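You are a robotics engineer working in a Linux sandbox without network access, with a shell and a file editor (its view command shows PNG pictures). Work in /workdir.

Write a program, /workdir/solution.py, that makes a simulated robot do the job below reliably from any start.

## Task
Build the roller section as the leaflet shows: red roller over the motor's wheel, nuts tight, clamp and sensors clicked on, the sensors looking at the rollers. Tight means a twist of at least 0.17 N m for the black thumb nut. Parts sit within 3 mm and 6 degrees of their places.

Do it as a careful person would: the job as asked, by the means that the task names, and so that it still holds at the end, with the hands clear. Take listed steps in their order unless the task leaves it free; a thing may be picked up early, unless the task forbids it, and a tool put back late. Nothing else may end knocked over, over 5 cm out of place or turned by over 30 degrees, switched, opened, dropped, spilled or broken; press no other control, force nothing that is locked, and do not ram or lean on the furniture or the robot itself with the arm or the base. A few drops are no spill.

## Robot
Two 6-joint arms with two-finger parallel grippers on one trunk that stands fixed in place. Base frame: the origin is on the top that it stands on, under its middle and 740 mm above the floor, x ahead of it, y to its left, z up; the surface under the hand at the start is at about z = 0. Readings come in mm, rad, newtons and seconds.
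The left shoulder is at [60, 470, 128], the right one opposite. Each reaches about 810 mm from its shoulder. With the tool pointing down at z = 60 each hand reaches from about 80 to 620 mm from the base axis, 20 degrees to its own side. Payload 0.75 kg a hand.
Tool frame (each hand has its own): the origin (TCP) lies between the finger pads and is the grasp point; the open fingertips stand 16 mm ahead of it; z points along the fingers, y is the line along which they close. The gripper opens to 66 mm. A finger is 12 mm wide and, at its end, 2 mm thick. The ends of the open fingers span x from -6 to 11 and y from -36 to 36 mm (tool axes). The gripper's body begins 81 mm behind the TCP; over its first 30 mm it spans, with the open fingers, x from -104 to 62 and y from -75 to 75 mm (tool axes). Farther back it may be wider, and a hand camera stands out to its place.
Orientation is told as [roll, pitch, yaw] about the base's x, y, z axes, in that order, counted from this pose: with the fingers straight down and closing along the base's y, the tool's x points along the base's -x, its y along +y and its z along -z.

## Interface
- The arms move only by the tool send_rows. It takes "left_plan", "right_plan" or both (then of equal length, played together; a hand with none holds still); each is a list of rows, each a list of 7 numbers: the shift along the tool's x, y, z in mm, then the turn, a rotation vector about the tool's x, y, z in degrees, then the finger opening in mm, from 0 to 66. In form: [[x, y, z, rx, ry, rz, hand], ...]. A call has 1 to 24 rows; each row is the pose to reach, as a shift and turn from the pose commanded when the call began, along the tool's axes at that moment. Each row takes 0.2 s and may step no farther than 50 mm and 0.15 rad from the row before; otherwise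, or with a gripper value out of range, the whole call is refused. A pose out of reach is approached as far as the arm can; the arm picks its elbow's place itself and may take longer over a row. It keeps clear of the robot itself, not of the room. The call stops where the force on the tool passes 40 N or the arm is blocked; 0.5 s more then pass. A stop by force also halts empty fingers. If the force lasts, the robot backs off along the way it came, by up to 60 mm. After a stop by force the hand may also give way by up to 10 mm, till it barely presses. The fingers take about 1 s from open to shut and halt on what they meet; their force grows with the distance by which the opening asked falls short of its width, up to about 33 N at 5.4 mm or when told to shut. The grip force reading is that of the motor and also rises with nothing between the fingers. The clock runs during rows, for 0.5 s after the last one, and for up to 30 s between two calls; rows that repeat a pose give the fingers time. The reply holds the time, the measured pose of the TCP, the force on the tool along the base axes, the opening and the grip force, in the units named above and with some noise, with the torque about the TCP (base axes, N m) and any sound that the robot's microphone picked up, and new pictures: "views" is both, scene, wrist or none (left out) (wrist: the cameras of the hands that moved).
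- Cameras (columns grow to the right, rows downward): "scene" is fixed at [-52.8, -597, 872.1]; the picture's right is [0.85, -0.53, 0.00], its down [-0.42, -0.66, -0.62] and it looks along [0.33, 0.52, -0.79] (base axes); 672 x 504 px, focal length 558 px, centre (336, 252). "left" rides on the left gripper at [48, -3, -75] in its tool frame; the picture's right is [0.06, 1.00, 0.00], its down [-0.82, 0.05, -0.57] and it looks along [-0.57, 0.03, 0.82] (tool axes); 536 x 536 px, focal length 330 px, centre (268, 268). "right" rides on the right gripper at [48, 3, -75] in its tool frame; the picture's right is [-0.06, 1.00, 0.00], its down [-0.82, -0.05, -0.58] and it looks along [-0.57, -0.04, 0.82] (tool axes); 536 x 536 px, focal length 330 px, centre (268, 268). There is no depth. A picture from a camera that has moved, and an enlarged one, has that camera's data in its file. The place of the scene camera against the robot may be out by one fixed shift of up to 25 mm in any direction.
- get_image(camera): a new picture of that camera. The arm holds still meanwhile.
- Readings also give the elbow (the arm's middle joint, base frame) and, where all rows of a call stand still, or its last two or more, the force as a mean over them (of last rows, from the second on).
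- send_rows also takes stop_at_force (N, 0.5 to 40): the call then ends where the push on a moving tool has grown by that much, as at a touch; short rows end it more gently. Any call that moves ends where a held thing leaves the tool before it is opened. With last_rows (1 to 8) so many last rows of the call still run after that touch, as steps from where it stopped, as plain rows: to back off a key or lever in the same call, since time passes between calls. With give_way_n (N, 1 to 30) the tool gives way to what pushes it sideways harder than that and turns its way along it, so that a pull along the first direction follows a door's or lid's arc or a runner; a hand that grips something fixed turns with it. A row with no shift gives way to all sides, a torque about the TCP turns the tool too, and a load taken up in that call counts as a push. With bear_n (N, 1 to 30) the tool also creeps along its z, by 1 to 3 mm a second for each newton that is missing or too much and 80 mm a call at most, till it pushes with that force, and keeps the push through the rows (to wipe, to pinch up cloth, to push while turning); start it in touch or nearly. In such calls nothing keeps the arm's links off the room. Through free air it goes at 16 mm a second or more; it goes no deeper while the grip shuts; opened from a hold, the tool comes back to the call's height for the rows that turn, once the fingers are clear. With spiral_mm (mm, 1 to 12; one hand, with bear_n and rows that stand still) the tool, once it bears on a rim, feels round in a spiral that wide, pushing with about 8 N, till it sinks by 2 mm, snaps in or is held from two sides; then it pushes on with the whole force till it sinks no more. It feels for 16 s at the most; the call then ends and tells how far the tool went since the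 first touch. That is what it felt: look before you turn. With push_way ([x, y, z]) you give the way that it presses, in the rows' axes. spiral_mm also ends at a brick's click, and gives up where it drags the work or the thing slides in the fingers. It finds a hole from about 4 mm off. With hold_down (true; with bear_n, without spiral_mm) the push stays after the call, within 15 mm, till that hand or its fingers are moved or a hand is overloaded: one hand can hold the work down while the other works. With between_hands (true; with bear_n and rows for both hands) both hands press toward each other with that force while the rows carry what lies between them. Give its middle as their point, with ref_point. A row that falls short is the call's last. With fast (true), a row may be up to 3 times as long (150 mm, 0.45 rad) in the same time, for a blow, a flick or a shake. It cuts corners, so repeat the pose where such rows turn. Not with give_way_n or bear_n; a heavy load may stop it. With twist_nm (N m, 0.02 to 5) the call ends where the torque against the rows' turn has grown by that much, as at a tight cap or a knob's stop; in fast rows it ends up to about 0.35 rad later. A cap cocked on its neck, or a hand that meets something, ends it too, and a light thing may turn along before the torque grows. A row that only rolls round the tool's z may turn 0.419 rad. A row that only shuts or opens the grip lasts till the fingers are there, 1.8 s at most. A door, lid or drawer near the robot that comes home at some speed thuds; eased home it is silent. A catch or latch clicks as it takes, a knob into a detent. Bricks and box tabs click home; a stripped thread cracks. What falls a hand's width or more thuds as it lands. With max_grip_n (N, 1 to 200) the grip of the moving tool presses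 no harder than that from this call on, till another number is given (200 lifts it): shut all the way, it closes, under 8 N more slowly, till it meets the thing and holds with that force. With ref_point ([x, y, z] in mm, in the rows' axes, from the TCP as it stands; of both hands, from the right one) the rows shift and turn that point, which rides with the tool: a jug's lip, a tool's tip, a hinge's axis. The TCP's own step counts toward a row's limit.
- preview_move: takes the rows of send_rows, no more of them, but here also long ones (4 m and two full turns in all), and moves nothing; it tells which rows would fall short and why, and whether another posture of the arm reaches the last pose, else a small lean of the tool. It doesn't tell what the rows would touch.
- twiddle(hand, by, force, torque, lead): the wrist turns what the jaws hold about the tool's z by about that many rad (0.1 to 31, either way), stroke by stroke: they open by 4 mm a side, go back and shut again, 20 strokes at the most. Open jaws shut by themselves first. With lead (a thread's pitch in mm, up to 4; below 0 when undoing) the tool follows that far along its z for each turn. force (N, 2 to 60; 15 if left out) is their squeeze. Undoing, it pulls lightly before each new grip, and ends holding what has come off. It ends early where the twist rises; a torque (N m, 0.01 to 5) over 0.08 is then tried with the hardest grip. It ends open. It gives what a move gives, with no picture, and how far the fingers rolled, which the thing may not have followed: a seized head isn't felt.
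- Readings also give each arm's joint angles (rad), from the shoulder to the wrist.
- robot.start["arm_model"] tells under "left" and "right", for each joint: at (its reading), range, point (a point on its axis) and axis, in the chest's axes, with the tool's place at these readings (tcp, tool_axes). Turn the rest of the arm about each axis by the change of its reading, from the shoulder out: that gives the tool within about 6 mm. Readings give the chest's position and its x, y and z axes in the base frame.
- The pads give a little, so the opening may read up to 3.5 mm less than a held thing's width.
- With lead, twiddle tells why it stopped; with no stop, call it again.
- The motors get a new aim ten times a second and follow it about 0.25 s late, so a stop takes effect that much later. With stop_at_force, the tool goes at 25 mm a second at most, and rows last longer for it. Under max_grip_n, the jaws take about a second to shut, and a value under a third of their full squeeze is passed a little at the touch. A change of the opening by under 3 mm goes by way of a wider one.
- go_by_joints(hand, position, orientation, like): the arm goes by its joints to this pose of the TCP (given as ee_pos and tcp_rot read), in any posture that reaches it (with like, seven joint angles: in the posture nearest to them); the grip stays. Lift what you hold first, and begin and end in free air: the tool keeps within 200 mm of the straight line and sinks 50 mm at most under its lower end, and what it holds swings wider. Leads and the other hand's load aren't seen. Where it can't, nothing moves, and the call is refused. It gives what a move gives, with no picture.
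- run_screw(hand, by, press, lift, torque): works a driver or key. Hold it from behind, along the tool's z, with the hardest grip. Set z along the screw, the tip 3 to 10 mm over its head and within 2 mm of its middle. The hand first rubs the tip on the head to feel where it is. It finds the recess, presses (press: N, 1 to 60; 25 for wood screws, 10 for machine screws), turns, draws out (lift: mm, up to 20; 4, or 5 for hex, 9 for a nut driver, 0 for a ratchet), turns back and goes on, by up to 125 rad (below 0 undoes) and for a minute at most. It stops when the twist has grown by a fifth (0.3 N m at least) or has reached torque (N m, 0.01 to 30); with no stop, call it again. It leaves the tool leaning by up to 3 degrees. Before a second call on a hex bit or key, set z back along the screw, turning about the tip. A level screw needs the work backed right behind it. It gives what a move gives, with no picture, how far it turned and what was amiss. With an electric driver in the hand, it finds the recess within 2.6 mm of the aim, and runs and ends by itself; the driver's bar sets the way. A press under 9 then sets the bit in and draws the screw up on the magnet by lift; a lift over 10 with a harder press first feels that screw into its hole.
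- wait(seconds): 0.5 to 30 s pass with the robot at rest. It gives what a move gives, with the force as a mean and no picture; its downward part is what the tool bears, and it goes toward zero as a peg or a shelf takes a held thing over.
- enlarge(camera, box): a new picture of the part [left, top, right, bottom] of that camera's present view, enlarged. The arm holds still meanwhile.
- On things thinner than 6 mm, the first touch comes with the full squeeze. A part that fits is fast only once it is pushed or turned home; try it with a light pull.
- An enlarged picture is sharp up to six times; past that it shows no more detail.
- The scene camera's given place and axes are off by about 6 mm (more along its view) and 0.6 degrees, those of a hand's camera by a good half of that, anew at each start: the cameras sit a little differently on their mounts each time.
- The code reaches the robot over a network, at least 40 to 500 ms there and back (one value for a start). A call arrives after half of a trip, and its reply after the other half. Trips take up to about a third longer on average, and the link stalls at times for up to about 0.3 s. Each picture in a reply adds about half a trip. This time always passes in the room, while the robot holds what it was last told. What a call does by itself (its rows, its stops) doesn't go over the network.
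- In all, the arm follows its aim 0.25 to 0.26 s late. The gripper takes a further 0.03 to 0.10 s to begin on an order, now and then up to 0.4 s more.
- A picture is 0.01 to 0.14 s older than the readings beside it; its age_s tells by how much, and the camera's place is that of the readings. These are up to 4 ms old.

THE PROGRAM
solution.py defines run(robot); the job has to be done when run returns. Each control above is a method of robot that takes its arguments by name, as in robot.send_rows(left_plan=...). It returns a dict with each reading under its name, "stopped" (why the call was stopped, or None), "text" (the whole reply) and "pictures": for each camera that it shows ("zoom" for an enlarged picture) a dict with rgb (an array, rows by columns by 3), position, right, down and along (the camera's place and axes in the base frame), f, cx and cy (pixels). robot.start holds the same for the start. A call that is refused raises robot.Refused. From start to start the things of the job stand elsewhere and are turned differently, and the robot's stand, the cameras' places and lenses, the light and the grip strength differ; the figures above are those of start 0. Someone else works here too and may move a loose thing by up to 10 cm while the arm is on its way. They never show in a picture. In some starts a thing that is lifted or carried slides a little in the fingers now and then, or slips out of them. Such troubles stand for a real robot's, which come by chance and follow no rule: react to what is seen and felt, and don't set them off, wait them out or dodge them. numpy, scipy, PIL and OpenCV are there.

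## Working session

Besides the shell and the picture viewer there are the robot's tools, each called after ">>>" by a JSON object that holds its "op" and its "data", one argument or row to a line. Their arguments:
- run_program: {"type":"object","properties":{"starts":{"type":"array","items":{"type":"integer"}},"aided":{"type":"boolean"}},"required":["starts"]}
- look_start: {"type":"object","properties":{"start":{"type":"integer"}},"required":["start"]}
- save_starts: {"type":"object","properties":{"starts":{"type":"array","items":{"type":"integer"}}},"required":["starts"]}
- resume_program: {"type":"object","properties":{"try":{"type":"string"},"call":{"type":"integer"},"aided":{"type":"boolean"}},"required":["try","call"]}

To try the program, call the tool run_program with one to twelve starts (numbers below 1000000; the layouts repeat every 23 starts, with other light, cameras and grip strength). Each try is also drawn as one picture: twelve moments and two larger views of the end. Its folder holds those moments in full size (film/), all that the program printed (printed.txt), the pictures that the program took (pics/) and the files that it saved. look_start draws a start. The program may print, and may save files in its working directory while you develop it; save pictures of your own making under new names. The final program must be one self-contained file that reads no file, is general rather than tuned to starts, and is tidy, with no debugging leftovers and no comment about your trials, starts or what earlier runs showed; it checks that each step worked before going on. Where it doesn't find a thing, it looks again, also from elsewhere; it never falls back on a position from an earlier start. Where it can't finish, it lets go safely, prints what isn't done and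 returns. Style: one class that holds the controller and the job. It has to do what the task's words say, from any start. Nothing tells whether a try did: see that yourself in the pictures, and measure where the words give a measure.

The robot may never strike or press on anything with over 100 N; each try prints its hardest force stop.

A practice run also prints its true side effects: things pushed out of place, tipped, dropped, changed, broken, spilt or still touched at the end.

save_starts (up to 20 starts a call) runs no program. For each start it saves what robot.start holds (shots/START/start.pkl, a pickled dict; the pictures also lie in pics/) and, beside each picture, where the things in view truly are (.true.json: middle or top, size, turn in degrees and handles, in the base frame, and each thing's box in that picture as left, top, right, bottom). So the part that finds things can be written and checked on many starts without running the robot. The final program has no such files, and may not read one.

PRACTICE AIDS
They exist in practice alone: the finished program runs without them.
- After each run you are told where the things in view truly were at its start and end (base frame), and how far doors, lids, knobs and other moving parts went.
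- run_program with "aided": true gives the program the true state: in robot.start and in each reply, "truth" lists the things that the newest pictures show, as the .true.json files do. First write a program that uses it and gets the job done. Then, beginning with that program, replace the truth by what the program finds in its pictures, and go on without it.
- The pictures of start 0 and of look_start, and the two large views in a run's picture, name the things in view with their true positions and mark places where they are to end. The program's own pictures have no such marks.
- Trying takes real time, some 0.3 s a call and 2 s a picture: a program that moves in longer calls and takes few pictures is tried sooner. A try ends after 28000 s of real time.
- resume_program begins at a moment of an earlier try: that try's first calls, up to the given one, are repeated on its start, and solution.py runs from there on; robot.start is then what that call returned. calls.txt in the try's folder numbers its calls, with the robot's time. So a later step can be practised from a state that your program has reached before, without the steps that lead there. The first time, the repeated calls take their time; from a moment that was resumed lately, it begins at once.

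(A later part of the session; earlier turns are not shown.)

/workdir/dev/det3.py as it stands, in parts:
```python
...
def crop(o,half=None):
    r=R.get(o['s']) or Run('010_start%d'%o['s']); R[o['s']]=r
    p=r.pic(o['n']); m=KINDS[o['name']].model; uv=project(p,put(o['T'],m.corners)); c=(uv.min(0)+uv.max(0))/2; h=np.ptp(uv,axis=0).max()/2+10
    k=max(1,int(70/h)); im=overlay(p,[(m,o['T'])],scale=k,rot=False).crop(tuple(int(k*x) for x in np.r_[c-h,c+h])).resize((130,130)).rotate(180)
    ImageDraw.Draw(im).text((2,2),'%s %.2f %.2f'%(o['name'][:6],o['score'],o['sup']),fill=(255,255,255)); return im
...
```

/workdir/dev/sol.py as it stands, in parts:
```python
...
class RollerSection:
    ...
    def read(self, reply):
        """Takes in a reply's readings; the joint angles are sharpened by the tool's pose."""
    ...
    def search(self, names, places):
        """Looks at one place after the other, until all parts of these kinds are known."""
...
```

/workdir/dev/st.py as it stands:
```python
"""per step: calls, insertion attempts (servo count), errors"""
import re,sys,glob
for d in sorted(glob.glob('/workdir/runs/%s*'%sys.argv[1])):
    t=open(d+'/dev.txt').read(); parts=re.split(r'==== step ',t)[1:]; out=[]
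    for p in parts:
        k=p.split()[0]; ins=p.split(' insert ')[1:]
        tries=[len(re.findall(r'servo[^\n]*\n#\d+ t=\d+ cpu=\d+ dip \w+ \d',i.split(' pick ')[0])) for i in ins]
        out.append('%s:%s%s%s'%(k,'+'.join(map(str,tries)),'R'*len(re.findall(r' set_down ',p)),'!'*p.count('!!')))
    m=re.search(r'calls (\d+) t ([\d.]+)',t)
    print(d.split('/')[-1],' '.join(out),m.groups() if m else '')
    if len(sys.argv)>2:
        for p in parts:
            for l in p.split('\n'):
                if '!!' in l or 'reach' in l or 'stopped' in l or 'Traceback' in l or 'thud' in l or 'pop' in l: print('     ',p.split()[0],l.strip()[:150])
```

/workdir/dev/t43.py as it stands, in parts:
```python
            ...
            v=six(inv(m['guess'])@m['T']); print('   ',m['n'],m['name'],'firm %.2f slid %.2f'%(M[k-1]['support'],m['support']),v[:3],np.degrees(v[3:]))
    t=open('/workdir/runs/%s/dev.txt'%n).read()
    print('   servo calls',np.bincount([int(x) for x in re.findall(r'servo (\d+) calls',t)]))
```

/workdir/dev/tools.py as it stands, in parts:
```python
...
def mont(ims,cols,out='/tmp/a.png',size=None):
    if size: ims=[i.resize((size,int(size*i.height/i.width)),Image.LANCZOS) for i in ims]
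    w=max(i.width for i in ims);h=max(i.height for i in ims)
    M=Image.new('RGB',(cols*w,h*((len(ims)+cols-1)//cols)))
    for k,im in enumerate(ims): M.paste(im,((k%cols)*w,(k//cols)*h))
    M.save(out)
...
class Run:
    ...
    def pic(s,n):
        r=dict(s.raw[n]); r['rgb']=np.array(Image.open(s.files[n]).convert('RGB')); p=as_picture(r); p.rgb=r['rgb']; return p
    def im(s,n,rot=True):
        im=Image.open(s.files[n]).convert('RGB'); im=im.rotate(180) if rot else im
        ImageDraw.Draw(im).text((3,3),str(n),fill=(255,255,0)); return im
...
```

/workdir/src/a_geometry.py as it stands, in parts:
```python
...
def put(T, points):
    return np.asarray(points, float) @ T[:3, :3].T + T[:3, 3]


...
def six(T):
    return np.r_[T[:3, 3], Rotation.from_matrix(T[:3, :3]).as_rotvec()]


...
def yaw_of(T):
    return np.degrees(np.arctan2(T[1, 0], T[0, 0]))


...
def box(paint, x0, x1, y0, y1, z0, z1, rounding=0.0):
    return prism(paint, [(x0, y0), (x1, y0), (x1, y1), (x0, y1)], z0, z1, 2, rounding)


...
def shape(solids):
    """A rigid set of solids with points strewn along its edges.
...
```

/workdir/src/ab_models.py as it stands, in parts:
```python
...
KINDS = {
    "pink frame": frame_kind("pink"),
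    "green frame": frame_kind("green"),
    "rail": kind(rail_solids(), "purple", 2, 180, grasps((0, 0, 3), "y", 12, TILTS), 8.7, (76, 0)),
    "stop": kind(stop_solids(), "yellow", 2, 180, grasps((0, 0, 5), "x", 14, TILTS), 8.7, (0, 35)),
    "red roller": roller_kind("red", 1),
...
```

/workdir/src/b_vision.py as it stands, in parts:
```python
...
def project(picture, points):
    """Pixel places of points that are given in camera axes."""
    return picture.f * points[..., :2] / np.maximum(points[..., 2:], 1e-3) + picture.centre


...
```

```bash
cd /workdir/dev; python st.py 022; cat > cut.py <<'EOF'
"""cut.py RUN step [from] [count]: the log of one step, short"""
import sys,re
t=open('/workdir/runs/%s/dev.txt'%sys.argv[1]).read()
p=[p for p in re.split(r'==== step ',t)[1:] if p.split()[0]==sys.argv[2]][0].split('\n')
p=[re.sub(r' sd \[.*?\]| t=\d+ cpu=\d+','',l)[:int(sys.argv[5]) if len(sys.argv)>5 else 170] for l in p]
a=int(sys.argv[3]) if len(sys.argv)>3 else 0; n=int(sys.argv[4]) if len(sys.argv)>4 else 60
print('\n'.join('%d %s'%(k+a,l) for k,l in enumerate(p[a:a+n])))
EOF
python cut.py 022_start70 6 0 75
```

```text
022_start70 0:1R 1:1 2:1 3:1 4:1 5:1 6:1+0+0+1+1+0+0RRRRRRR!!!!!!!!!!!!!! ('1093', '2133.1')
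022_start77 0:1R 1:1R 2:1 3:1 4:1 5:2 6:1R 7:1R 8:1 9:1 10:1 11:0+1!! 12:1 13:1 14:1 15:1 16:1 17:1 18:1 19:1R ('1416', '2558.5')
022_start79 0:1R 1:1 2:1 3:1 4:1 5:1 6:1R 7:1R!!!!!!!!!!!!!! ('1093', '1706.0')
022_start83 0:1R 1:1R!!!! 2:1 3:1 4:1 5:1 6:1R 7:1R 8:2 9:1 10:1 11:1!!!! 12:1 13:1 14:1 15:1 16:1 17:1 18:1 19:1R ('1560', '2976.9')
022_start84 0:1R 1:1 2:0+1R!! 3:2 4:1 5:1 6:1R!! 7:1R 8:1 9:1 10:1 11:1 12:1 13:1 14:1 15:1 16:1 17:1 18:1 19:1R ('1552', '2498.3')
022_start85 0:1R 1:1 2:1 3:1 4:2 5:1 6:1R 7:1R 8:1 9:1 10:1 11:1 12:1 13:1 14:1 15:1 16:2 17:1 18:1 19:1R ('1360', '2199.1')
022_start86 0:13+1RR!! 1:2R 2:1 3:0+0+1R!!!! 4:1 5:1 6:1R 7:1R 8:1 9:1 10:1 11:1 12:!!!!!!!!!!!!!! ('1482', '2624.8')
022_start87 0:1R 1:1 2:1 3:1 4:1 5:1 6:1R 7:1+0RR!!!!!!!!!!!!!! ('1293', '2165.1')
022_start88 0:2R 1:1 2:1 3:1 4:1 5:1 6:1+0+0+13+0+2+5RRRRRRR!!!!!!!!!!!!!! ('1291', '2204.5')
022_start89 0:13+1RR!! 1:1 2:1 3:1 4:1 5:1 6:1R 7:2R 8:1 9:1 10:!!!!!!!!!!!!!! ('1527', '2678.0')
022_start90 0:1R 1:1 2:1 3:1 4:1 5:1 6:1R 7:1R 8:1 9:1 10:1 11:0R!!!!!!!!!!!!!! ('1484', '2786.8')
022_start91 0:1R 1:!!!!!!!!!!!!!! ('502', '1269.3')
0 6 nut call 581
1 #581 fetch nut 
2 #581 relays  
3 #581 pick right nut cost 5.04 [390.25 -371.97 23.99 | -0.01 -0.05 15.61] w 24 at [ 389.79 -372.1    -0.01] aside 0 RELAY
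4    pic [584] r nut sup 0.92 n 51 move [-0.20 -0.18 0.48 | -0.05 0.03 1.27] 
5    pic [584] r nut sup 0.92 n 51 move [0.07 -0.01 0.20 | -0.04 -0.00 0.06] 
6    pic [586] r nut sup 0.91 n 61 move [0.04 0.09 -0.08 | -0.03 0.02 0.10] 
7    pic [588] r nut sup 0.92 n 59 move [-0.08 -0.15 -0.04 | 0.01 -0.04 -0.04] 
8    #590 servo 2 calls from [-0.42 0.75 1.26 | -0.08 0.13 -0.04] to [-0.12 0.66 -0.16 | -0.08 0.16 0.11]
9    #591 fingers 0 -> 23.4 32.9
10    pic [592] r nut sup 0.83 n 47 move [-0.57 0.03 0.05 | 0.04 0.21 -0.31] 
11    picked True
12 #592 set_down right 
13    pic [595] r nut sup 0.74 n 47 move [0.10 -0.08 -0.01 | -0.25 0.02 -0.17] 
14    pic [595] r nut sup 0.73 n 48 move [0.62 -0.11 1.75 | -0.38 2.54 0.18] wide
15 #596 release right
16 #598 pick left nut cost 0.97 [164.59 -0.79 24.00 | -0.00 -0.00 -90.05] w 24 at [164.59  -0.29   0.  ] aside 0 
17    pic [603] l nut sup 0.82 n 52 move [-0.08 -0.20 -0.10 | -0.06 -0.02 -0.28] 
18    pic [603] l nut sup 0.81 n 52 move [0.02 -0.01 -0.04 | -0.05 -0.02 -0.02] 
19    pic [605] l nut sup 0.82 n 63 move [-0.08 0.42 -0.01 | -0.05 -0.06 -0.32] 
20    pic [607] l nut sup 0.78 n 59 move [-0.01 -0.11 0.01 | 0.01 0.11 -0.11] 
21    #609 servo 2 calls from [0.76 0.73 -0.64 | -0.00 -0.11 -0.24] to [-0.10 -0.57 -0.44 | -0.47 0.11 0.13]
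22    #610 fingers 0 -> 23.0 32.6
23    pic [611] l nut sup 0.73 n 47 move [0.50 0.11 0.03 | -0.05 -0.10 0.28] 
24    picked True
25 #611 insert left  
26    pic [614] l plate sup 0.93 n 249 move [0.15 -0.87 0.27 | 0.11 -0.00 -0.26] 
27    pic [614] l nut sup 0.86 n 47 move [-0.15 -0.07 0.04 | -0.18 0.42 -0.16] 
28    pic [614] l nut sup 0.88 n 46 move [-1.04 -0.18 2.38 | -0.72 -1.90 -0.24] wide
29    held in plate [-160.11 34.61 41.89 | -0.37 0.48 0.29] F [0.9, 0.0, -1.7] w 23.0
30    pic [616] l plate sup 0.90 n 231 move [-0.11 -0.07 0.10 | 0.02 -0.02 0.03] 
31    pic [616] l nut sup 0.84 n 44 move [-0.03 -0.02 0.07 | -0.25 0.05 -0.10] 
32    pic [616] l nut sup 0.81 n 45 move [-0.60 0.00 1.88 | 0.40 -2.64 0.27] wide
33    held in plate [-159.02 34.34 22.06 | -0.34 -0.03 0.12] F [5.7, -6.5, 0.3] w 23.0
34    #623 servo 7 calls from [0.52 0.97 -5.07 | 0.03 -0.34 -0.12] to [-0.31 0.22 -3.27 | 0.45 0.27 -0.18]
35 #623 dip left 7.770564801343838
36 #624 dip left 1.617773244986477
37    pic [626] l plate sup 0.91 n 206 move [-0.11 -0.24 0.16 | 0.01 -0.02 0.00] 
38    pic [626] l nut sup 0.84 n 47 move [0.17 0.04 -0.10 | 0.13 -0.26 0.07] 
39    pic [626] l nut sup 0.86 n 45 move [-0.31 0.11 1.65 | 0.83 -3.14 0.67] wide
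40    held in plate [-159.93 35.15 12.56 | -0.32 0.08 0.06] F [5.4, -5.7, 0.3] w 23.0
41 #626 press left 4
42    #629 roll 0.80 twist 0.03 tool [-159.95 34.82 37.27 | w 23.0
43 #629 release left
44 #631 tighten left nut
45    #636 roll 0.09 twist 0.03 tool [-161.18 33.81 27.85 | w 23.2
46    #637 roll 1.52 twist 0.11 tool [-161.08 35.44 27.96 | w 23.2
47    #642 roll 0.09 twist 0.06 tool [-159.39 35.30 29.72 | w 23.3
48    #643 roll 1.52 twist 0.11 tool [-159.28 33.77 29.41 | w 23.3
49    #647 roll 0.09 twist 0.01 tool [-159.69 34.78 29.57 | w 23.2
50    #648 roll 1.52 twist 0.08 tool [-159.77 34.17 29.22 | w 23.1
51    #653 roll 0.09 twist 0.08 tool [-158.58 35.96 30.16 | w 23.5
52    #654 roll 1.52 twist 0.17 tool [-158.68 33.16 29.85 | w 23.5
53    #659 roll 0.09 twist 0.01 tool [-159.32 35.27 30.18 | w 23.4
54    #660 roll 1.52 twist 0.15 tool [-159.46 33.90 29.65 | w 23.4
55    #665 roll 0.09 twist 0.08 tool [-158.91 35.35 29.23 | w 23.4
56    #666 roll 1.52 twist 0.15 tool [-159.15 33.47 29.01 | w 23.4
57    #671 roll 0.09 twist 0.03 tool [-160.56 34.37 30.40 | w 23.3
58    #672 roll 1.52 twist 0.10 tool [-160.67 34.61 30.06 | w 23.3
59    #677 roll 0.09 twist 0.10 tool [-159.69 34.99 29.53 | w 23.5
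60    #678 roll 1.52 twist 0.13 tool [-159.81 33.84 29.15 | w 23.5
61    #683 roll 0.09 twist 0.04 tool [-158.65 35.59 30.87 | w 23.3
62    #684 roll 1.52 twist 0.17 tool [-158.80 33.06 30.46 | w 23.2
63    #689 roll 0.09 twist 0.01 tool [-159.48 35.37 30.71 | w 23.6
64    #690 roll 1.52 twist 0.12 tool [-159.29 33.62 30.57 | w 23.5
65    #695 roll 0.09 twist 0.07 tool [-159.60 35.01 30.49 | w 23.7
66    #696 roll 1.52 twist 0.07 tool [-159.57 34.14 30.27 | w 23.6
67    #700 roll 0.09 twist -0.00 tool [-160.36 34.51 29.67 | w 23.2
68    #701 roll 1.52 twist 0.10 tool [-160.38 34.84 29.35 | w 23.1
69    #706 roll 0.09 twist 0.03 tool [-160.58 34.19 28.74 | w 23.2
70    #707 roll 1.52 twist 0.17 tool [-160.58 34.88 28.57 | w 23.2
71    #712 roll 0.09 twist 0.04 tool [-159.04 35.79 30.20 | w 23.6
72    #713 roll 1.52 twist 0.14 tool [-159.16 33.37 29.64 | w 23.6
73    #718 roll 0.09 twist 0.05 tool [-160.10 34.61 30.01 | w 23.4
74    #719 roll 1.52 twist 0.14 tool [-160.18 34.47 29.74 | w 23.3
```

```bash
cd /workdir/dev; python cut.py 022_start70 6 75 62 210; echo; grep -h "send_rows:" /workdir/runs/022_start{79,84,87,88}/dev.txt | cut -c1-230; grep -h "roll 1.5" /workdir/runs/021_start65/dev.txt | sed -n 50,80p | cut -c1-80
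```

```text
75    #724 roll 0.09 twist -0.01 tool [-159.65 34.90 29.62 | w 23.4
76    #725 roll 1.52 twist 0.04 tool [-159.68 34.05 29.13 | w 23.4
77    #730 roll 0.09 twist 0.07 tool [-159.58 35.22 30.05 | w 23.4
78    #731 roll 1.52 twist 0.10 tool [-159.49 33.75 29.75 | w 23.4
79    #736 roll 0.09 twist 0.01 tool [-158.83 35.95 30.82 | w 23.5
80    #737 roll 1.52 twist 0.14 tool [-158.78 33.12 30.54 | w 23.4
81    #741 roll 0.09 twist 0.02 tool [-159.64 35.15 30.56 | w 23.6
82    #742 roll 1.52 twist 0.09 tool [-159.62 33.78 30.06 | w 23.6
83    #746 roll 0.09 twist 0.01 tool [-160.37 34.45 29.79 | w 23.7
84    #747 roll 1.52 twist 0.08 tool [-160.41 34.87 29.50 | w 23.3
85    #752 roll 0.09 twist 0.07 tool [-160.92 33.94 28.54 | w 23.4
86    #753 roll 1.52 twist 0.10 tool [-161.26 35.28 28.30 | w 23.0
87    #758 roll 0.09 twist 0.08 tool [-158.80 35.67 29.76 | w 23.6
88    #759 roll 1.52 twist 0.12 tool [-158.76 33.10 29.38 | w 23.4
89    #764 roll 0.09 twist 0.05 tool [-158.62 35.82 30.83 | w 23.5
90    #765 roll 1.52 twist 0.15 tool [-158.70 32.93 30.47 | w 23.5
91    #769 roll 0.09 twist 0.04 tool [-159.82 35.00 30.53 | w 23.6
92    #770 roll 1.52 twist 0.46 tool [-161.77 35.81 30.39 | w 23.4
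93    #776 roll 0.09 twist 0.27 tool [-160.19 34.69 29.74 | w 23.9
94    #777 roll 1.52 twist 0.00 tool [-169.71 43.85 29.66 | w 12.2
95   !! tighten: the nut has come off
96   !!! mount RuntimeError the nut has come off
97 #782 recover
98 #782 release left
99 #784 start_afresh left 25
100 ==== again 6 nut call 786
101 #786 fetch nut 
102 #786 search  
103    pic [788] l plate sup 0.23 n 199 move [0.67 1.94 0.06 | 0.28 -0.08 -0.02] 
104    pic [788] l nut sup 0.67 n 22 move [5.26 6.95 -1.02 | 3.92 0.39 -5.35] 
105    pic [788] l nut sup 0.30 n 19 move [18.86 -1.82 -0.38 | 2.16 4.04 6.88] 
106    pic [788] l nut sup 0.08 n 20 move [-17.80 -15.55 0.18 | 0.98 -0.62 -0.29] 
107    pic [788] l nut sup 0.22 n 21 move [-2.19 1.77 -1.01 | 1.60 -0.20 -0.03] 
108    pic [788] l nut sup 0.24 n 18 move [17.46 1.46 1.34 | -1.67 1.61 -0.38] 
109    pic [788] l nut sup 0.21 n 20 move [11.59 15.04 1.75 | 5.58 1.23 -1.63] 
110    pic [788] l nut sup 0.19 n 22 move [-1.58 1.12 -1.08 | -0.02 -1.10 0.35] 
111    pic [788] l nut sup 0.28 n 20 move [-1.54 1.89 0.90 | 0.77 2.21 -4.40] 
112    pic [788] l nut sup 0.18 n 16 move [-4.51 -0.33 0.43 | 0.18 -0.30 0.01] 
113    pic [788] l nut sup 0.68 n 20 move [-15.08 -11.96 1.49 | 1.39 2.15 3.64] 
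114    pic [788] l nut sup 0.66 n 20 move [5.19 -11.82 2.56 | 2.80 0.87 1.17] 
115    pic [788] l nut sup 0.16 n 18 move [-8.43 2.13 -0.61 | 0.47 -0.50 0.40] 
116    pic [788] l nut sup 0.10 n 19 move [2.33 -3.60 0.67 | 1.69 0.28 -0.03] 
117    pic [788] l nut sup 0.08 n 22 move [5.45 -4.37 -0.49 | 0.79 0.37 -0.19] 
118    pic [788] l nut sup 0.18 n 21 move [-5.45 -3.23 0.03 | -2.16 0.75 0.51] 
119    pic [788] l nut sup 0.08 n 20 move [5.22 9.45 0.53 | -4.18 0.41 -3.49] 
120 #788 pick left nut cost 1.94 [346.04 194.60 51.43 | 3.23 -2.51 -95.37] w 24 at [347.6  195.22  27.49] aside 0 
121    pic [791] l nut sup 0.76 n 52 move [-1.89 -0.95 -0.88 | -3.58 -2.40 -0.18] 
122    pic [791] l nut sup 0.77 n 52 move [0.04 -0.04 -0.08 | -0.31 -0.15 0.06] 
123    pic [793] l nut sup 0.79 n 60 move [-0.13 0.14 -1.07 | 0.03 -0.59 -0.20] 
124    pic [795] l nut sup 0.76 n 58 move [0.09 0.06 -0.31 | -0.09 0.11 -0.06] 
125    #795 servo 0 calls from [0.66 0.05 0.23 | 0.01 0.12 0.12] to [0.66 0.05 0.23 | 0.01 0.12 0.12]
126    #796 fingers 0 -> 23.5 33.0
127    pic [797] l nut sup 0.75 n 45 move [0.22 0.01 -0.24 | 0.07 -0.30 0.72] 
128    picked True
129 #797 insert left  
130    #799 send_rows: stopped in row 1 (left hand): the held thing left the tool; the commanded pose is now the measured one stopped in row 1 (left hand): the held thing left the tool; the commanded pose is now th
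131   !! insert: the left arm didn't get there: stopped in row 1 (left hand): the held thing left the tool; the commanded pose is now the measured one
132   !!! mount RuntimeError the left arm didn't get there: stopped in row 1 (left hand): the held thing left the tool; the commanded pose is now the measured one
133 #799 recover
134 #799 release left
135 #801 start_afresh left 25
136 ==== again 6 nut call 803

   #159 send_rows: None heard: snap
   #1003 send_rows: stopped in row 4 (left hand): the force on the tool passed its limit at 43 N (the readings are from after the stop); the commanded pose is now the measured one stopped in row 4 (left hand): the force on the too
   #1020 send_rows: stopped in row 5 (left hand): the force on the tool passed its limit at 40 N (the readings are from after the stop); the commanded pose is now the measured one stopped in row 5 (left hand): the force on the too
   #1026 send_rows: stopped in row 5 (left hand): the held thing left the tool; the commanded pose is now the measured one stopped in row 5 (left hand): the held thing left the tool; the commanded pose is now the measured one
   #1036 send_rows: stopped in row 5 (left hand): the held thing left the tool; the commanded pose is now the measured one stopped in row 5 (left hand): the held thing left the tool; the commanded pose is now the measured one
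   #1070 send_rows: stopped in row 5 (left hand): the held thing left the tool; the commanded pose is now the measured one stopped in row 5 (left hand): the held thing left the tool; the commanded pose is now the measured one
   #1080 send_rows: stopped in row 5 (left hand): the held thing left the tool; the commanded pose is now the measured one stopped in row 5 (left hand): the held thing left the tool; the commanded pose is now the measured one
   #144 send_rows: None heard: snap
   #878 send_rows: stopped in row 5 (left hand): the held thing left the tool; the commanded pose is now the measured one stopped in row 5 (left hand): the held thing left the tool; the commanded pose is now the measured one
   #1499 send_rows: None heard: snap
   #1544 send_rows: None heard: snap
   #130 send_rows: None heard: snap
   #986 send_rows: stopped in row 5 (left hand): the held thing left the tool; the commanded pose is now the measured one stopped in row 5 (left hand): the held thing left the tool; the commanded pose is now the measured one
   #1071 send_rows: stopped in row 5 (left hand): the force on the tool passed its limit at 40 N (the readings are from after the stop); the commanded pose is now the measured one stopped in row 5 (left hand): the force on the too
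   #1095 send_rows: stopped in row 7 (left hand): the held thing left the tool; the commanded pose is now the measured one stopped in row 7 (left hand): the held thing left the tool; the commanded pose is now the measured one
   #149 send_rows: None heard: snap
   #824 send_rows: stopped in row 8 (left hand): the held thing left the tool; the commanded pose is now the measured one stopped in row 8 (left hand): the held thing left the tool; the commanded pose is now the measured one
   #669 roll 1.52 twist 0.14 tool [-159.90 34.96 30.42 | w 23.4
   #674 roll 1.52 twist 0.08 tool [-160.00 34.93 30.11 | w 23.3
   #679 roll 1.52 twist 0.03 tool [-160.05 35.21 29.88 | w 23.5
   #684 roll 1.52 twist 0.08 tool [-160.36 35.44 29.31 | w 23.5
   #689 roll 1.52 twist 0.10 tool [-159.60 34.71 29.17 | w 23.6
   #694 roll 1.52 twist 0.05 tool [-160.05 35.19 29.08 | w 23.3
   #699 roll 1.52 twist 0.10 tool [-160.31 35.30 28.88 | w 23.4
   #705 roll 1.52 twist 0.08 tool [-160.38 35.39 28.56 | w 23.5
   #710 roll 1.52 twist 0.09 tool [-159.90 34.97 28.72 | w 23.2
   #715 roll 1.52 twist 0.06 tool [-159.61 34.87 28.75 | w 23.8
   #721 roll 1.52 twist 0.10 tool [-158.46 33.50 31.97 | w 23.6
   #727 roll 1.52 twist 0.11 tool [-159.29 34.51 29.46 | w 23.7
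   #732 roll 1.52 twist 0.08 tool [-159.31 34.73 29.22 | w 23.5
   #737 roll 1.52 twist 0.14 tool [-160.19 35.41 29.03 | w 23.7
   #742 roll 1.52 twist 0.04 tool [-160.12 35.36 28.92 | w 23.6
   #747 roll 1.52 twist 0.08 tool [-159.92 35.31 28.79 | w 23.6
   #752 roll 1.52 twist 0.07 tool [-160.29 35.52 28.67 | w 23.3
   #757 roll 1.52 twist 0.05 tool [-160.10 35.45 28.65 | w 24.2
   #762 roll 1.52 twist 0.11 tool [-160.10 35.41 28.66 | w 23.9
   #767 roll 1.52 twist 0.12 tool [-160.10 35.41 28.96 | w 23.6
   #772 roll 1.52 twist 0.02 tool [-159.84 35.23 28.83 | w 23.8
   #777 roll 1.52 twist 0.10 tool [-159.77 35.10 28.74 | w 23.6
   #782 roll 1.52 twist 0.23 tool [-159.52 34.86 28.35 | w 23.8
   #788 roll 1.52 twist 0.14 tool [-167.64 42.18 28.42 | w 17.8
   #855 roll 1.52 twist 0.08 tool [-159.61 -36.74 30.10  w 23.4
   #861 roll 1.52 twist 0.00 tool [-159.67 -36.92 29.71  w 23.3
   #867 roll 1.52 twist 0.08 tool [-159.34 -36.82 30.33  w 23.5
   #873 roll 1.52 twist 0.02 tool [-160.43 -35.83 29.73  w 23.4
   #878 roll 1.52 twist 0.08 tool [-160.48 -35.93 29.57  w 23.6
   #884 roll 1.52 twist 0.04 tool [-160.12 -36.31 29.41  w 23.4
   #890 roll 1.52 twist 0.05 tool [-159.26 -36.74 29.79  w 23.8
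```

```bash
cd /workdir/dev; cat > t83.py <<'EOF'
import re,glob,sys
for d in sorted(glob.glob('/workdir/runs/%s*'%sys.argv[1])):
    t=open(d+'/dev.txt').read()
    for p in re.split(r'==== (?:step|again) ',t)[1:]:
        if ' tighten ' not in p: continue
        k=p.split()[0]; p=p.split(' tighten ')[1]; side=p[0]
        ev=[]; n=0
        for l in p.split('\n'):
            m=re.search(r'roll (0.09|1.52) twist (-?[\d.]+) tool \[(\S+) (\S+) (\S+).*w ([\d.]+)',l)
            if m:
                n+=m[1]=='0.09'
                off=((abs(float(m[3]))-160)**2+(abs(float(m[4]))-35)**2)**.5
                ev.append((' ' if m[1]=='0.09' else '/')+m[2]+('(%.0f,w%s)'%(off,m[6]) if off>3.5 else ''))
            elif 'send_rows:' in l: ev.append(' STOP')
            elif '!! tighten' in l: ev.append(' !!')
        print(d[-2:],k,side,n,''.join(ev[-9:]))
EOF
python t83.py 021; echo; python t83.py 022
```

```text
54 4 r 26 /0.01 0.03/0.01 0.13/0.03 0.04/0.45 0.48 0.48
54 5 r 26 /0.11 0.03/0.14 0.13/0.15 0.06/0.50(7,w22.4) 0.50 0.41
54 6 l 26  0.10/0.06 0.12/0.15 0.08/0.30 0.23/0.27(13,w10.9) 0.32
54 7 l 26 /0.07 0.06/0.03 0.02/0.10 0.03/0.38 0.46 0.45
55 4 r 26 /0.04 0.06/0.05 0.07/0.13 0.09/0.41 0.47 0.45
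55 5 r 26 /0.14 0.01/0.10 0.05/0.01 0.04/0.60 0.42 0.39
55 6 l 26 /0.09 0.06/0.17 0.09/0.11 0.08/0.46 0.37 0.37
55 7 l 26 /0.04 0.12/0.02 0.07/0.08 0.11/0.41 0.43 0.40
56 4 r 26 /0.10 0.14/0.09 0.06/0.12 0.10/0.44 0.48 0.48
56 5 r 26 /0.04 0.05/0.02 0.02/0.08 0.06/0.35 0.43 0.44
56 6 l 27 /0.10 0.05/0.08 0.03/0.18 0.27/0.44 0.33 0.32
56 7 l 26 /0.10 0.07/0.09 0.09/0.00 0.04/0.39 0.39 0.37
58 4 r 26 /0.10 0.14/0.09 0.08/0.10 0.09/0.64 0.52 0.54
58 5 r 26 /0.09 0.08/0.12 0.08/0.10 0.08/0.53 0.48 0.49
58 6 l 26 /0.08 0.01/0.08 0.04/0.06 0.02/0.57(4,w23.5) 0.45 0.45
58 7 l 26 /-0.04 0.06/0.01 0.04/0.03 0.05/0.89(7,w23.4) 0.57 0.57
59 4 r 26 /0.07 0.01/0.01 0.03/0.00 0.03/0.37 0.41 0.41
59 5 r 26 /0.06 0.07/0.08 0.04/0.12 0.05/0.45 0.33 0.33
59 6 l 26 /0.12 0.06/0.16 0.07/0.16 0.08/0.46(4,w23.9) 0.36 0.35
59 7 l 26  0.08/0.05 0.02/0.08 0.05/0.33 0.31 0.28/-0.06(13,w12.5)
61 4 r 26 /0.08 -0.01/0.10 0.01/0.03 0.04/0.55 0.35 0.34
61 5 r 26 /0.06 0.13/0.08 0.08/0.07 0.07/0.42 0.50 0.50
61 6 l 26 /0.08 0.12/0.15 0.10/0.08 0.08/0.36 0.40 0.40
61 7 l 26 /0.10 0.05/0.10 0.01/0.10 0.08/0.37 0.33 0.34
63 4 r 26  0.09/0.04 0.11/0.08 0.09/0.50 STOP 0.90 0.81
63 5 r 26  0.08/0.08 0.03/0.10 0.08/0.60 STOP 0.90 0.88
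63 6 l 26 /0.08 0.09/0.07 0.10/0.09 0.08/0.49 0.50 0.52
63 7 l 26 /0.10 0.04/0.07 0.04/0.12 -0.03/0.52 0.47 0.46
65 4 r 26 /0.01 0.08/-0.01 0.03/-0.01 0.08/0.44 0.50 0.49
65 5 r 26 /0.12 0.11/0.09 0.11/0.07 0.08/0.24 0.39 0.37
65 6 l 28  0.08/0.10 0.11/0.23 0.16/0.14(10,w17.8) 0.39 0.38 0.36
65 7 l 26 /0.06 0.08/-0.00 0.11/0.00 0.05/0.46 0.41 0.50
66 4 r 26 /0.03 0.07/0.10 0.06/0.14 0.00/0.57 0.46 0.45
66 5 r 26 /0.08 0.10/0.16 0.08/0.08 0.11/0.63 0.56 0.56
66 6 l 26 /0.03 0.06/0.01 0.05/0.04 -0.01/0.39 0.43 0.44
66 7 l 26 /0.18 -0.01/0.07 0.03/0.05 -0.02/0.42 0.51 0.46
67 4 r 26 /0.06 0.05/0.02 0.03/0.11 0.08/0.57 0.34 0.37
67 5 r 26 /0.04 0.03/0.05 0.10/0.10 0.08/0.47 0.48 0.47
67 6 l 27 /0.08 0.15/0.06 0.09/0.10 0.13/0.52 0.48 0.48
67 7 l 26 /0.11 0.15/0.13 0.13/0.07 0.11/0.52 0.49 0.49
68 4 r 26 /0.13 0.07/0.06 0.04/0.04 0.06/0.47 0.47 0.42
68 5 r 26 /0.06 0.04/0.13 0.05/0.08 0.05/0.64 0.48 0.50
68 6 l 26 /-0.01 0.02/0.07 0.05/0.02 0.03/0.53(4,w23.5) 0.48 0.48
68 7 l 26 /0.09 0.07/0.15 0.08/0.05 0.09/0.43 0.51 0.48

70 4 r 26 /0.06 0.06/0.02 0.10/0.06 0.12/0.43 0.48 0.38
70 5 r 26 /0.06 0.02/0.02 0.05/-0.02 0.08/0.50 0.35 0.32
70 6 l 25  0.08/0.12 0.05/0.15 0.04/0.46 0.27/0.00(13,w12.2) !!
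77 4 r 26 /0.04 0.07/0.06 0.13/0.06 0.05/0.41 0.30 0.30
77 5 r 26  0.05/0.15 0.11/0.08 0.13/0.47 0.25/0.57(12,w16.3) 0.33
77 6 l 26 /0.09 0.13/0.13 0.08/0.08 0.15/0.40 0.42 0.46
77 7 l 26 /0.02 0.00/0.10 -0.02/0.04 0.06/0.37 0.37 0.44
79 4 r 26 /0.03 0.06/0.03 0.10/0.12 0.04/0.45 0.52 0.47
79 5 r 27 /0.03 0.08/0.06 0.12/0.06 0.14/0.47 0.52 0.55
79 6 l 26 /0.04 0.12/0.01 0.04/0.10 0.14/0.68(4,w23.4) 0.59 0.57
79 7 l 25 /0.14(4,w23.3) 0.03/0.13 0.01/0.30 0.27/0.20(11,w10.4) STOP !!
79 7 l 2  0.35 0.29/0.15(11,w10.7) STOP !!
79 7 l 1  0.28 STOP !!
79 7 l 1  0.29(4,w22.2) STOP !!
79 7 l 5  0.30(4,w22.9) 0.30(4,w22.5) 0.31(5,w22.5) 0.32(5,w22.7) 0.29(5,w22.1) STOP !!
79 7 l 1  0.25(5,w22.7) STOP !!
79 7 l 0  !!
83 4 r 26 /0.06 0.08/0.10 0.15/0.09 0.10/0.45 0.43 0.45
83 5 r 26 /0.01 0.11/0.10 0.03/0.08 0.08/0.46 0.39 0.39
83 6 l 28 /0.20 0.17/0.01(13,w11.1) 0.24/0.35 0.26/0.32(5,w23.7) 0.27/0.40(4,w23.8)
83 7 l 26 /0.02 -0.01/0.03 0.08/0.06 0.08/0.45(4,w23.7) 0.41 0.45
84 4 r 27  0.08/0.07 0.15/0.23(4,w23.2) 0.14/0.23(12,w14.0) 0.30/0.37 0.30
84 5 r 26 /0.11 0.02/0.08 0.02/0.05 0.04/0.39 0.32 0.34
84 6 l 29 /0.32 0.22/0.19(9,w20.4) 0.26/0.32 0.30 0.28 STOP !!
84 6 l 6  0.34 0.34 0.31 0.35 0.37 0.35
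84 7 l 26 /0.10 0.12/0.15 0.10/0.08 0.14/0.37(4,w23.5) 0.45 0.47
85 4 r 26  STOP STOP STOP 0.45 STOP STOP STOP STOP STOP
85 5 r 26  STOP STOP STOP 0.43 STOP STOP STOP STOP STOP
85 6 l 26  STOP STOP STOP 0.50 STOP STOP STOP STOP STOP
85 7 l 26  STOP STOP STOP 0.39 STOP STOP STOP STOP STOP
86 4 r 27  0.06/0.00 -0.00/0.04 0.08/0.23(7,w22.0) 0.61 0.55 0.54
86 5 r 26 /0.11 0.11/0.09 0.08/0.06 0.07/0.64 0.57 0.54
86 6 l 26 /0.05 0.03/0.13 0.14/0.13 0.09/0.54 0.59 0.58
86 7 l 26 /0.06 0.04/0.02 0.05/0.06 0.02/0.48 0.46 0.47
87 4 r 26 /0.09 0.08/0.06 0.09/0.11 0.08/0.42 0.34 0.33
87 5 r 26 /0.01 0.08/0.01 0.08/0.05 0.05/0.45 0.41 0.48
87 6 l 26 /0.06 0.03/0.03 0.05/0.10 0.02/0.46 0.41 0.43
87 7 l 25  0.03/0.10 0.07/0.12 0.05/0.35(4,w23.1) 0.23 STOP !!
87 7 l 12 /0.29(7,w23.9) 0.23(4,w23.6)/0.63(9,w24.1) 0.23(4,w23.8)/0.47(9,w23.9) 0.23(4,w24.3)/0.10(10,w12.5) STOP !!
87 7 l 0  !!
88 4 r 26 /0.08 0.05/0.08 0.11/0.05 0.08/0.43 0.32 0.41
88 5 r 26 /0.08 0.04/0.05 0.07/0.10 0.09/0.37 0.38 0.38
88 6 l 26  0.09/0.08 0.10/0.07 0.18/0.06(13,w10.8) 0.25/-0.02(13,w10.9) !!
89 4 r 26 /0.03 0.08/0.08 0.06/0.10 0.03/0.34 0.37 0.33
89 5 r 28 /0.05 0.07/0.23(4,w23.5) 0.19/0.22(12,w14.8) 0.27/0.12(5,w23.2) 0.40 0.37
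89 6 l 28 /0.41(6,w23.8) 0.09/0.14(8,w21.0) 0.15/0.28 0.21/0.31 0.23/0.30
89 7 l 26 /-0.00 0.08/0.08 0.13/0.16 0.09/0.37 0.38 0.45
90 4 r 26 /0.09 0.03/0.08 0.06/0.08 0.08/0.50 0.48 0.46
90 5 r 26 /0.08 0.06/0.09 0.07/0.11 0.11/0.62 0.48 0.59
90 6 l 26 /0.08 0.07/0.06 0.10/0.06 0.10/0.62(7,w23.5) 0.50 0.50
90 7 l 26 /0.06(4,w23.1) -0.00/0.11 -0.03/0.12 0.10/0.64(5,w23.6) 0.52 0.52
```

```bash
cd /workdir/dev; grep "send_rows:" /workdir/runs/022_start85/dev.txt | cut -c1-250 | sed -n '2,4p'; python cut.py 022_start90 11 0 48 150
```

```text
   #4 send_rows: None head pan, tilt: [0.028, 0.976]
   #5 send_rows: None head pan, tilt: [0.028, 0.976]
   #6 send_rows: None head pan, tilt: [0.028, 0.976]
0 11 steel roller call 1049
1 #1049 fetch steel roller 
2 #1049 pick left steel roller cost 2.22 [214.86 401.42 24.63 | -0.02 -0.16 -12.56] w 22 at [211.96 402.06  16.12] aside 0 
3    pic [1052] l red roller sup 0.92 n 51 move [-0.26 -0.56 -0.21 | -0.28 0.01 0.02] 
4    pic [1052] l steel roller sup 0.68 n 71 move [-0.07 2.13 1.14 | -0.15 -0.01 0.02] 
5    pic [1052] l steel roller sup 0.64 n 68 move [-0.40 -0.20 -0.38 | 0.06 -0.00 0.16] 
6    pic [1052] l steel roller sup 0.65 n 68 move [-0.00 0.01 -0.04 | 0.05 -0.00 -0.00] 
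7    pic [1054] l steel roller sup 0.71 n 87 move [-0.15 0.26 -0.40 | 0.05 -0.01 0.01] 
8    pic [1056] l steel roller sup 0.71 n 103 move [-0.09 0.37 -0.42 | 0.09 -0.01 0.03] 
9    #1058 servo 2 calls from [1.02 -0.28 0.29 | -0.14 -0.28 -0.02] to [0.14 0.05 0.69 | -0.03 -0.14 -0.07]
10    #1059 fingers 0 -> 20.9 33.1
11    pic [1060] l steel roller sup 0.66 n 94 move [-0.17 -0.00 0.12 | 0.09 0.00 0.08] 
12    picked True
13 #1062 insert left  
14    pic [1065] l plate sup 0.11 n 20 move [-0.20 0.09 0.12 | 0.02 0.04 0.01] 
15    pic [1065] l pink frame sup 0.32 n 232 move [-0.02 -0.70 0.09 | -0.05 0.01 0.10] 
16    pic [1065] l green frame sup 0.22 n 50 move [-0.54 -0.38 -0.03 | 0.02 0.02 0.08] 
17   !! insert: the plate can't be made out
18   !!! mount RuntimeError the plate can't be made out
19 #1065 recover
20 #1065 start_afresh left 25
21 #1067 set_down left 
22    pic [1069] l steel roller sup 0.48 n 92 move [0.08 0.07 -0.23 | 4.27 -0.09 0.22] 
23    pic [1069] l steel roller sup 0.53 n 94 move [0.13 0.02 0.89 | 5.42 -0.12 0.16] wide
24    pic [1069] l steel roller sup 0.54 n 94 move [0.00 -0.00 -0.00 | 0.01 0.00 -0.00] 
25    pic [1069] l steel roller sup 0.53 n 94 move [-0.00 -0.00 -0.04 | 0.09 0.01 -0.00] wide
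26 #1070 release left
27    #1071 fingers 32.0 -> 31.4 0.1
28 ==== again 11 steel roller call 1072
29 #1072 find_plate
30    pic [1074] l plate sup 0.70 n 208 move [0.20 -1.12 -0.08 | 0.02 0.05 0.01] 
31    pic [1074] l plate sup 0.22 n 427 move [0.25 -21.09 -0.19 | -0.00 0.03 0.01] 
32    pic [1074] l plate sup 0.59 n 173 move [0.06 18.96 0.04 | 0.05 0.02 -0.02] 
33    pic [1074] l plate sup 0.65 n 223 move [20.17 -1.03 -0.11 | 0.03 0.03 0.01] 
34    pic [1074] l plate sup 0.68 n 222 move [-19.82 -1.22 -0.12 | 0.04 0.04 0.01] 
35    pic [1076] l plate sup 0.70 n 185 move [0.43 -1.46 -0.04 | -0.01 -0.04 0.02] 
36    pic [1076] l plate sup 0.24 n 379 move [0.52 -21.68 0.01 | 0.01 -0.00 -0.04] 
37    pic [1076] l plate sup 0.40 n 246 move [0.26 18.58 0.06 | 0.01 -0.03 0.03] 
38    pic [1076] l plate sup 0.61 n 188 move [20.38 -1.38 -0.01 | -0.01 -0.05 0.01] 
39    pic [1076] l plate sup 0.67 n 203 move [-19.53 -1.54 -0.05 | -0.02 -0.03 0.03] 
40    pic [1076] l plate sup 0.08 n 149 move [-2.41 17.35 0.18 | -0.01 -0.01 -3.42] 
41    pic [1076] l plate sup 0.02 n 23 move [-2.09 -2.24 0.00 | -0.00 0.00 2.73] 
42    pic [1078] l plate sup 0.59 n 133 move [-0.18 -1.38 0.03 | -0.02 0.04 0.11] 
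43    pic [1078] l plate sup 0.21 n 373 move [-0.05 -21.39 -0.06 | -0.01 0.01 0.10] 
44    pic [1078] l plate sup 0.42 n 104 move [-0.27 19.13 -0.21 | -0.10 0.03 0.04] 
45    pic [1078] l plate sup 0.54 n 143 move [19.78 -1.26 -0.02 | -0.03 0.03 0.10] 
46    pic [1078] l plate sup 0.49 n 134 move [-20.07 -1.42 -0.17 | -0.04 0.03 0.10] 
47    pic [1078] l plate sup 0.02 n 18 move [0.04 -1.70 -0.00 | -0.00 0.00 -0.82] 
```

```bash
cd /workdir/dev; python cut.py 022_start86 12 0 40 260 | grep -v "pic \["; python cut.py 022_start89 10 0 12 200; python cut.py 022_start83 1 0 40 260 | grep -v "pic \["; python cut.py 022_start77 11 0 40 260 | grep -v "pic \["
```

```text
0 12 steel roller call 1425
1 #1425 fetch steel roller 
2 #1425 pick left steel roller cost 7.18 [194.45 393.43 24.07 | -3.07 13.76 25.02] w 22 at [174.74 384.17  15.56] aside 0 
6    #1431 send_rows: None left hand out of reach, approached as far as the arm can: row 2 (row 2: the arm would meet the robot's body; short by 7.0 mm and 0.0 rad)
7   !! fetch: the left arm didn't get there: out of reach
8   !!! mount RuntimeError the left arm didn't get there: out of reach
9 #1431 recover
10 #1431 start_afresh left 25
11 ==== again 12 steel roller call 1433
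12 #1433 fetch steel roller 
13 #1433 relays  
14 #1433 pick left steel roller cost 11.01 [188.54 392.01 25.23 | -16.34 -14.96 -154.52] w 22 at [174.7  383.99  15.33] aside 4.5 
17    #1438 send_rows: None left hand out of reach, approached as far as the arm can: row 3 (row 3: the arm would meet the robot's body; short by 5.0 mm and 0.0 rad)
18   !! fetch: the left arm didn't get there: out of reach
19   !!! mount RuntimeError the left arm didn't get there: out of reach
20 #1438 recover
21 #1438 start_afresh left 25
22 ==== again 12 steel roller call 1440
23 #1440 fetch steel roller 
24 #1440 relays  
25 #1440 pick left steel roller cost 11.75 [183.14 388.94 23.16 | -13.86 25.64 22.85] w 22 at [174.42 383.65  15.65] aside -4.5 
29    #1444 send_rows: None left hand out of reach, approached as far as the arm can: row 4 (row 4: the arm would meet the robot's body; short by 4.0 mm and 0.0 rad)
30   !! fetch: the left arm didn't get there: out of reach
31   !!! mount RuntimeError the left arm didn't get there: out of reach
32 #1444 recover
33 #1444 start_afresh left 25
34 ==== again 12 steel roller call 1446
35 #1446 fetch steel roller 
36 #1446 relays  
37 #1446 pick left steel roller cost 11.61 [188.87 390.84 25.67 | -18.71 -4.18 -153.80] w 22 at [174.45 384.05  15.68] aside 0 
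0 10 steel roller call 1348
1 #1348 fetch steel roller 
2 #1348 pick left steel roller cost 2.20 [227.88 381.19 23.50 | 0.00 0.00 9.12] w 22 at [224.92 380.71  15.  ] aside 0 
3    pic [1351] l red roller sup 0.88 n 52 move [0.62 -0.48 -0.92 | -0.16 0.00 -0.14] 
4    pic [1351] l steel roller sup 0.37 n 73 move [-1.29 -0.05 0.36 | 0.07 -0.00 0.18] 
5    pic [1351] l steel roller sup 0.47 n 64 move [0.64 -0.01 -0.23 | -0.18 0.01 -0.03] 
6    pic [1351] l steel roller sup 0.09 n 37 move [5.54 2.33 0.15 | -0.05 -0.00 -0.88] 
7    pic [1351] l steel roller sup 0.07 n 26 move [-2.63 4.51 -0.51 | 0.02 -0.00 -3.34] 
8    pic [1351] l steel roller sup 0.06 n 32 move [3.26 1.31 -0.12 | -0.01 -0.00 -0.15] 
9    pic [1351] l steel roller sup 0.24 n 48 move [1.27 0.11 0.81 | 0.04 0.00 0.14] 
10    pic [1351] l steel roller sup 0.38 n 62 move [-0.43 0.73 -0.03 | -0.06 0.00 0.72] 
11    pic [1351] l steel roller sup 0.01 n 29 move [-0.58 1.62 -0.27 | 0.01 0.00 -0.60] 
0 1 clamp call 113
1 #113 fetch clamp 
2 #113 pick right clamp cost 6.00 [201.46 -406.36 33.93 | -10.67 13.55 75.95] w 44 at [ 199.75 -413.45    0.  ] aside 0 
8    #120 send_rows: None right hand out of reach, approached as far as the arm can: row 2 (row 2: the arm would meet the robot's body; short by 4.0 mm and 0.0 rad)
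9   !! fetch: the right arm didn't get there: out of reach
10   !!! mount RuntimeError the right arm didn't get there: out of reach
11 #120 recover
12 #120 start_afresh right 25
13 ==== again 1 clamp call 122
14 #122 fetch clamp 
15 #122 pick right clamp cost 6.59 [199.68 -409.42 36.19 | -21.63 -17.11 -101.49] w 44 at [ 198.79 -413.11    0.32] aside 0 
19    #129 send_rows: None right hand out of reach, approached as far as the arm can: row 2 (row 2: the arm would meet the robot's body; short by 6.0 mm and 0.0 rad)
20   !! fetch: the right arm didn't get there: out of reach
21   !!! mount RuntimeError the right arm didn't get there: out of reach
22 #129 recover
23 #129 start_afresh right 25
24 ==== again 1 clamp call 131
25 #131 fetch clamp 
26 #131 relays  
27 #131 pick right clamp cost 6.02 [201.36 -414.15 36.37 | -0.15 0.08 -13.26] w 16 at [ 198.38 -413.55    0.37] aside 0 RELAY
32    #138 servo 0 calls from [0.11 0.44 -0.50 | 0.10 0.21 0.03] to [0.11 0.44 -0.50 | 0.10 0.21 0.03]
33    #139 fingers 0 -> 14.9 27.1
35    picked True
36 #142 set_down right 
39 #146 release right
0 11 steel roller call 1089
1 #1089 fetch steel roller 
2 #1089 pick left steel roller cost 3.58 [176.76 338.99 23.51 | 2.74 13.82 -22.33] w 22 at [170.5  341.58  15.  ] aside 0 
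10    #1098 servo 2 calls from [-0.68 -0.38 0.46 | -0.18 0.12 -0.06] to [0.89 -0.68 0.89 | -0.61 -0.30 0.04]
11    #1099 fingers 0 -> 20.7 22.9
13    picked True
14 #1102 insert left  
15    #1103 send_rows: stopped in row 9 (left hand): the held thing left the tool; the commanded pose is now the measured one stopped in row 9 (left hand): the held thing left the tool; the commanded pose is now the measured one
16   !! insert: the left arm didn't get there: stopped in row 9 (left hand): the held thing left the tool; the commanded pose is now the measured one
17   !!! mount RuntimeError the left arm didn't get there: stopped in row 9 (left hand): the held thing left the tool; the commanded pose is now the measured one
18 #1103 recover
19 #1103 release left
20    #1104 fingers 32.0 -> 32.0 0.0
21 #1105 start_afresh left 25
22 ==== again 11 steel roller call 1107
23 #1107 fetch steel roller 
24 #1107 search  
25 #1107 pick left steel roller cost 3.46 [196.00 384.75 23.82 | 2.75 13.76 -22.46] w 22 at [189.74 387.35  15.3 ] aside 0 
38    #1115 servo 2 calls from [-0.67 0.20 0.23 | -0.05 0.07 -0.16] to [-0.59 0.17 0.21 | 0.01 0.05 0.04]
39    #1116 fingers 0 -> 20.6 22.9
```

```bash
cd /workdir/dev; python - <<'EOF'
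from tools import *
r=Run('022_start90')
ims=[r.im(n) for n in (1052,1060,1065,1069,1074)]
ims.append(Image.open(r.dir+'/film/11_'+[f for f in os.listdir(r.dir+'/film') if f.startswith('11_')][0][3:]).convert('RGB'))
mont(ims,3,size=500)
EOF
```

```text
(no output)
```

View /tmp/a.png

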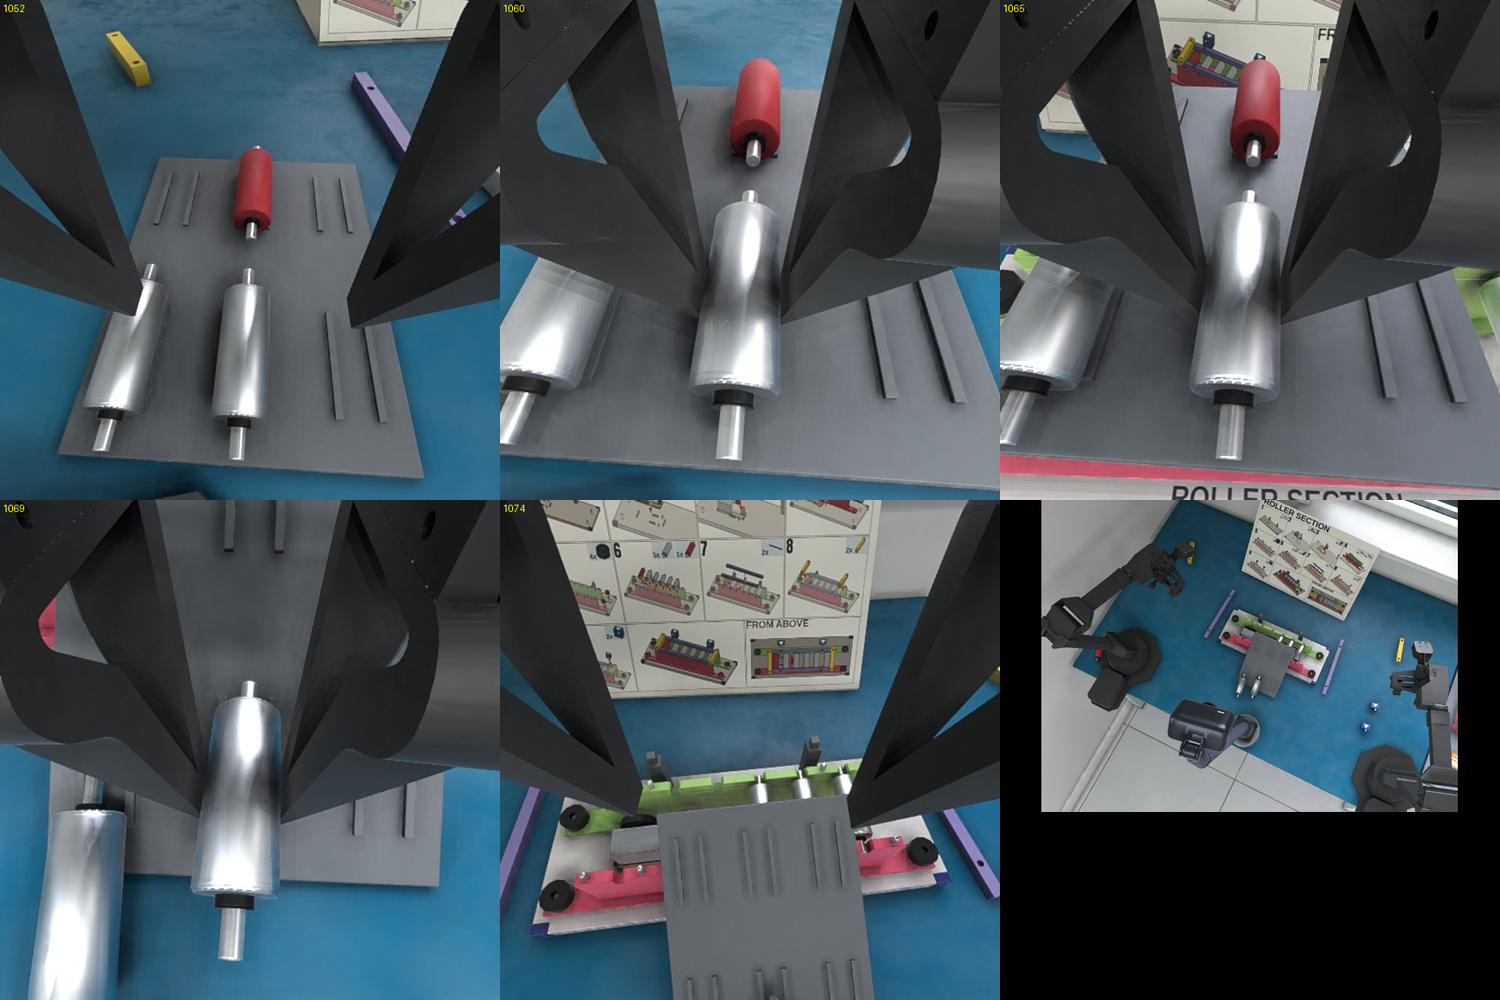

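```bash
cd /workdir/dev; cat > t84.py <<'EOF'
from tools import *
# rib geometry: fit a pair of ribs in pictures near an empty cradle
r=Run('022_start90')
ims=[]
for n in (1054,1056):
    m=[m for m in r.meas if m['n'][0]==n and m['name']=='steel roller'][-1]; p=r.pic(n)
    W=m['camera']@m['T']; print(n,six(W)[:3],yaw_of(W))
    items=[(KINDS['steel roller'].model,m['T'])]
    for dx in (-50,50):
      items.append((shape([box('tray',dx+s*9,dx+s*11.5,-22,22,-11,-8) for s in (-1,1)]),m['T']))
    im=Image.fromarray(p.rgb).resize((536*3,)*2,Image.BICUBIC); d=ImageDraw.Draw(im)
    for mod,T in items[1:]:
        for s in mod.solids:
            for u,v in project(p,put(T,s.corners))*3: d.ellipse([u-2,v-2,u+2,v+2],fill=(255,255,0))
    ims.append(im.rotate(180).crop((900,700,1608,1500)).point(lambda v:int(255*(v/255)**0.7)))
mont(ims,2)
EOF
python t84.py; cat t62.py | head -30
```

```text
1054 [212.13 402.58  15.37] -102.39270078445271
1056 [212.37 402.56  15.11] -102.36875708247248
from tools import *
import re
for d in sorted(glob.glob('/workdir/runs/%s*'%sys.argv[1])):
    r=Run(d.split('/')[-1]); last=None; out=[]
    for m in r.meas:
        if not m['taken'] or m['name'] in('plate','fingers') or m['held']!=m['name']: continue
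        T=m['mount']@m['T']
        if last is not None and last[0]==m['name'] and m['n'][0]-last[2]<12:
            b=between(last[1],T)
            if length(b[:3])>1.8 or length(b[3:])>np.radians(5): out.append('   %d %s %s %s sup %.2f'%(m['n'][0],m['name'],b[:3].round(1),np.degrees(b[3:]).round(0),m['support']))
        last=(m['name'],T,m['n'][0])
    print(d[-7:]); print('\n'.join(out))
```

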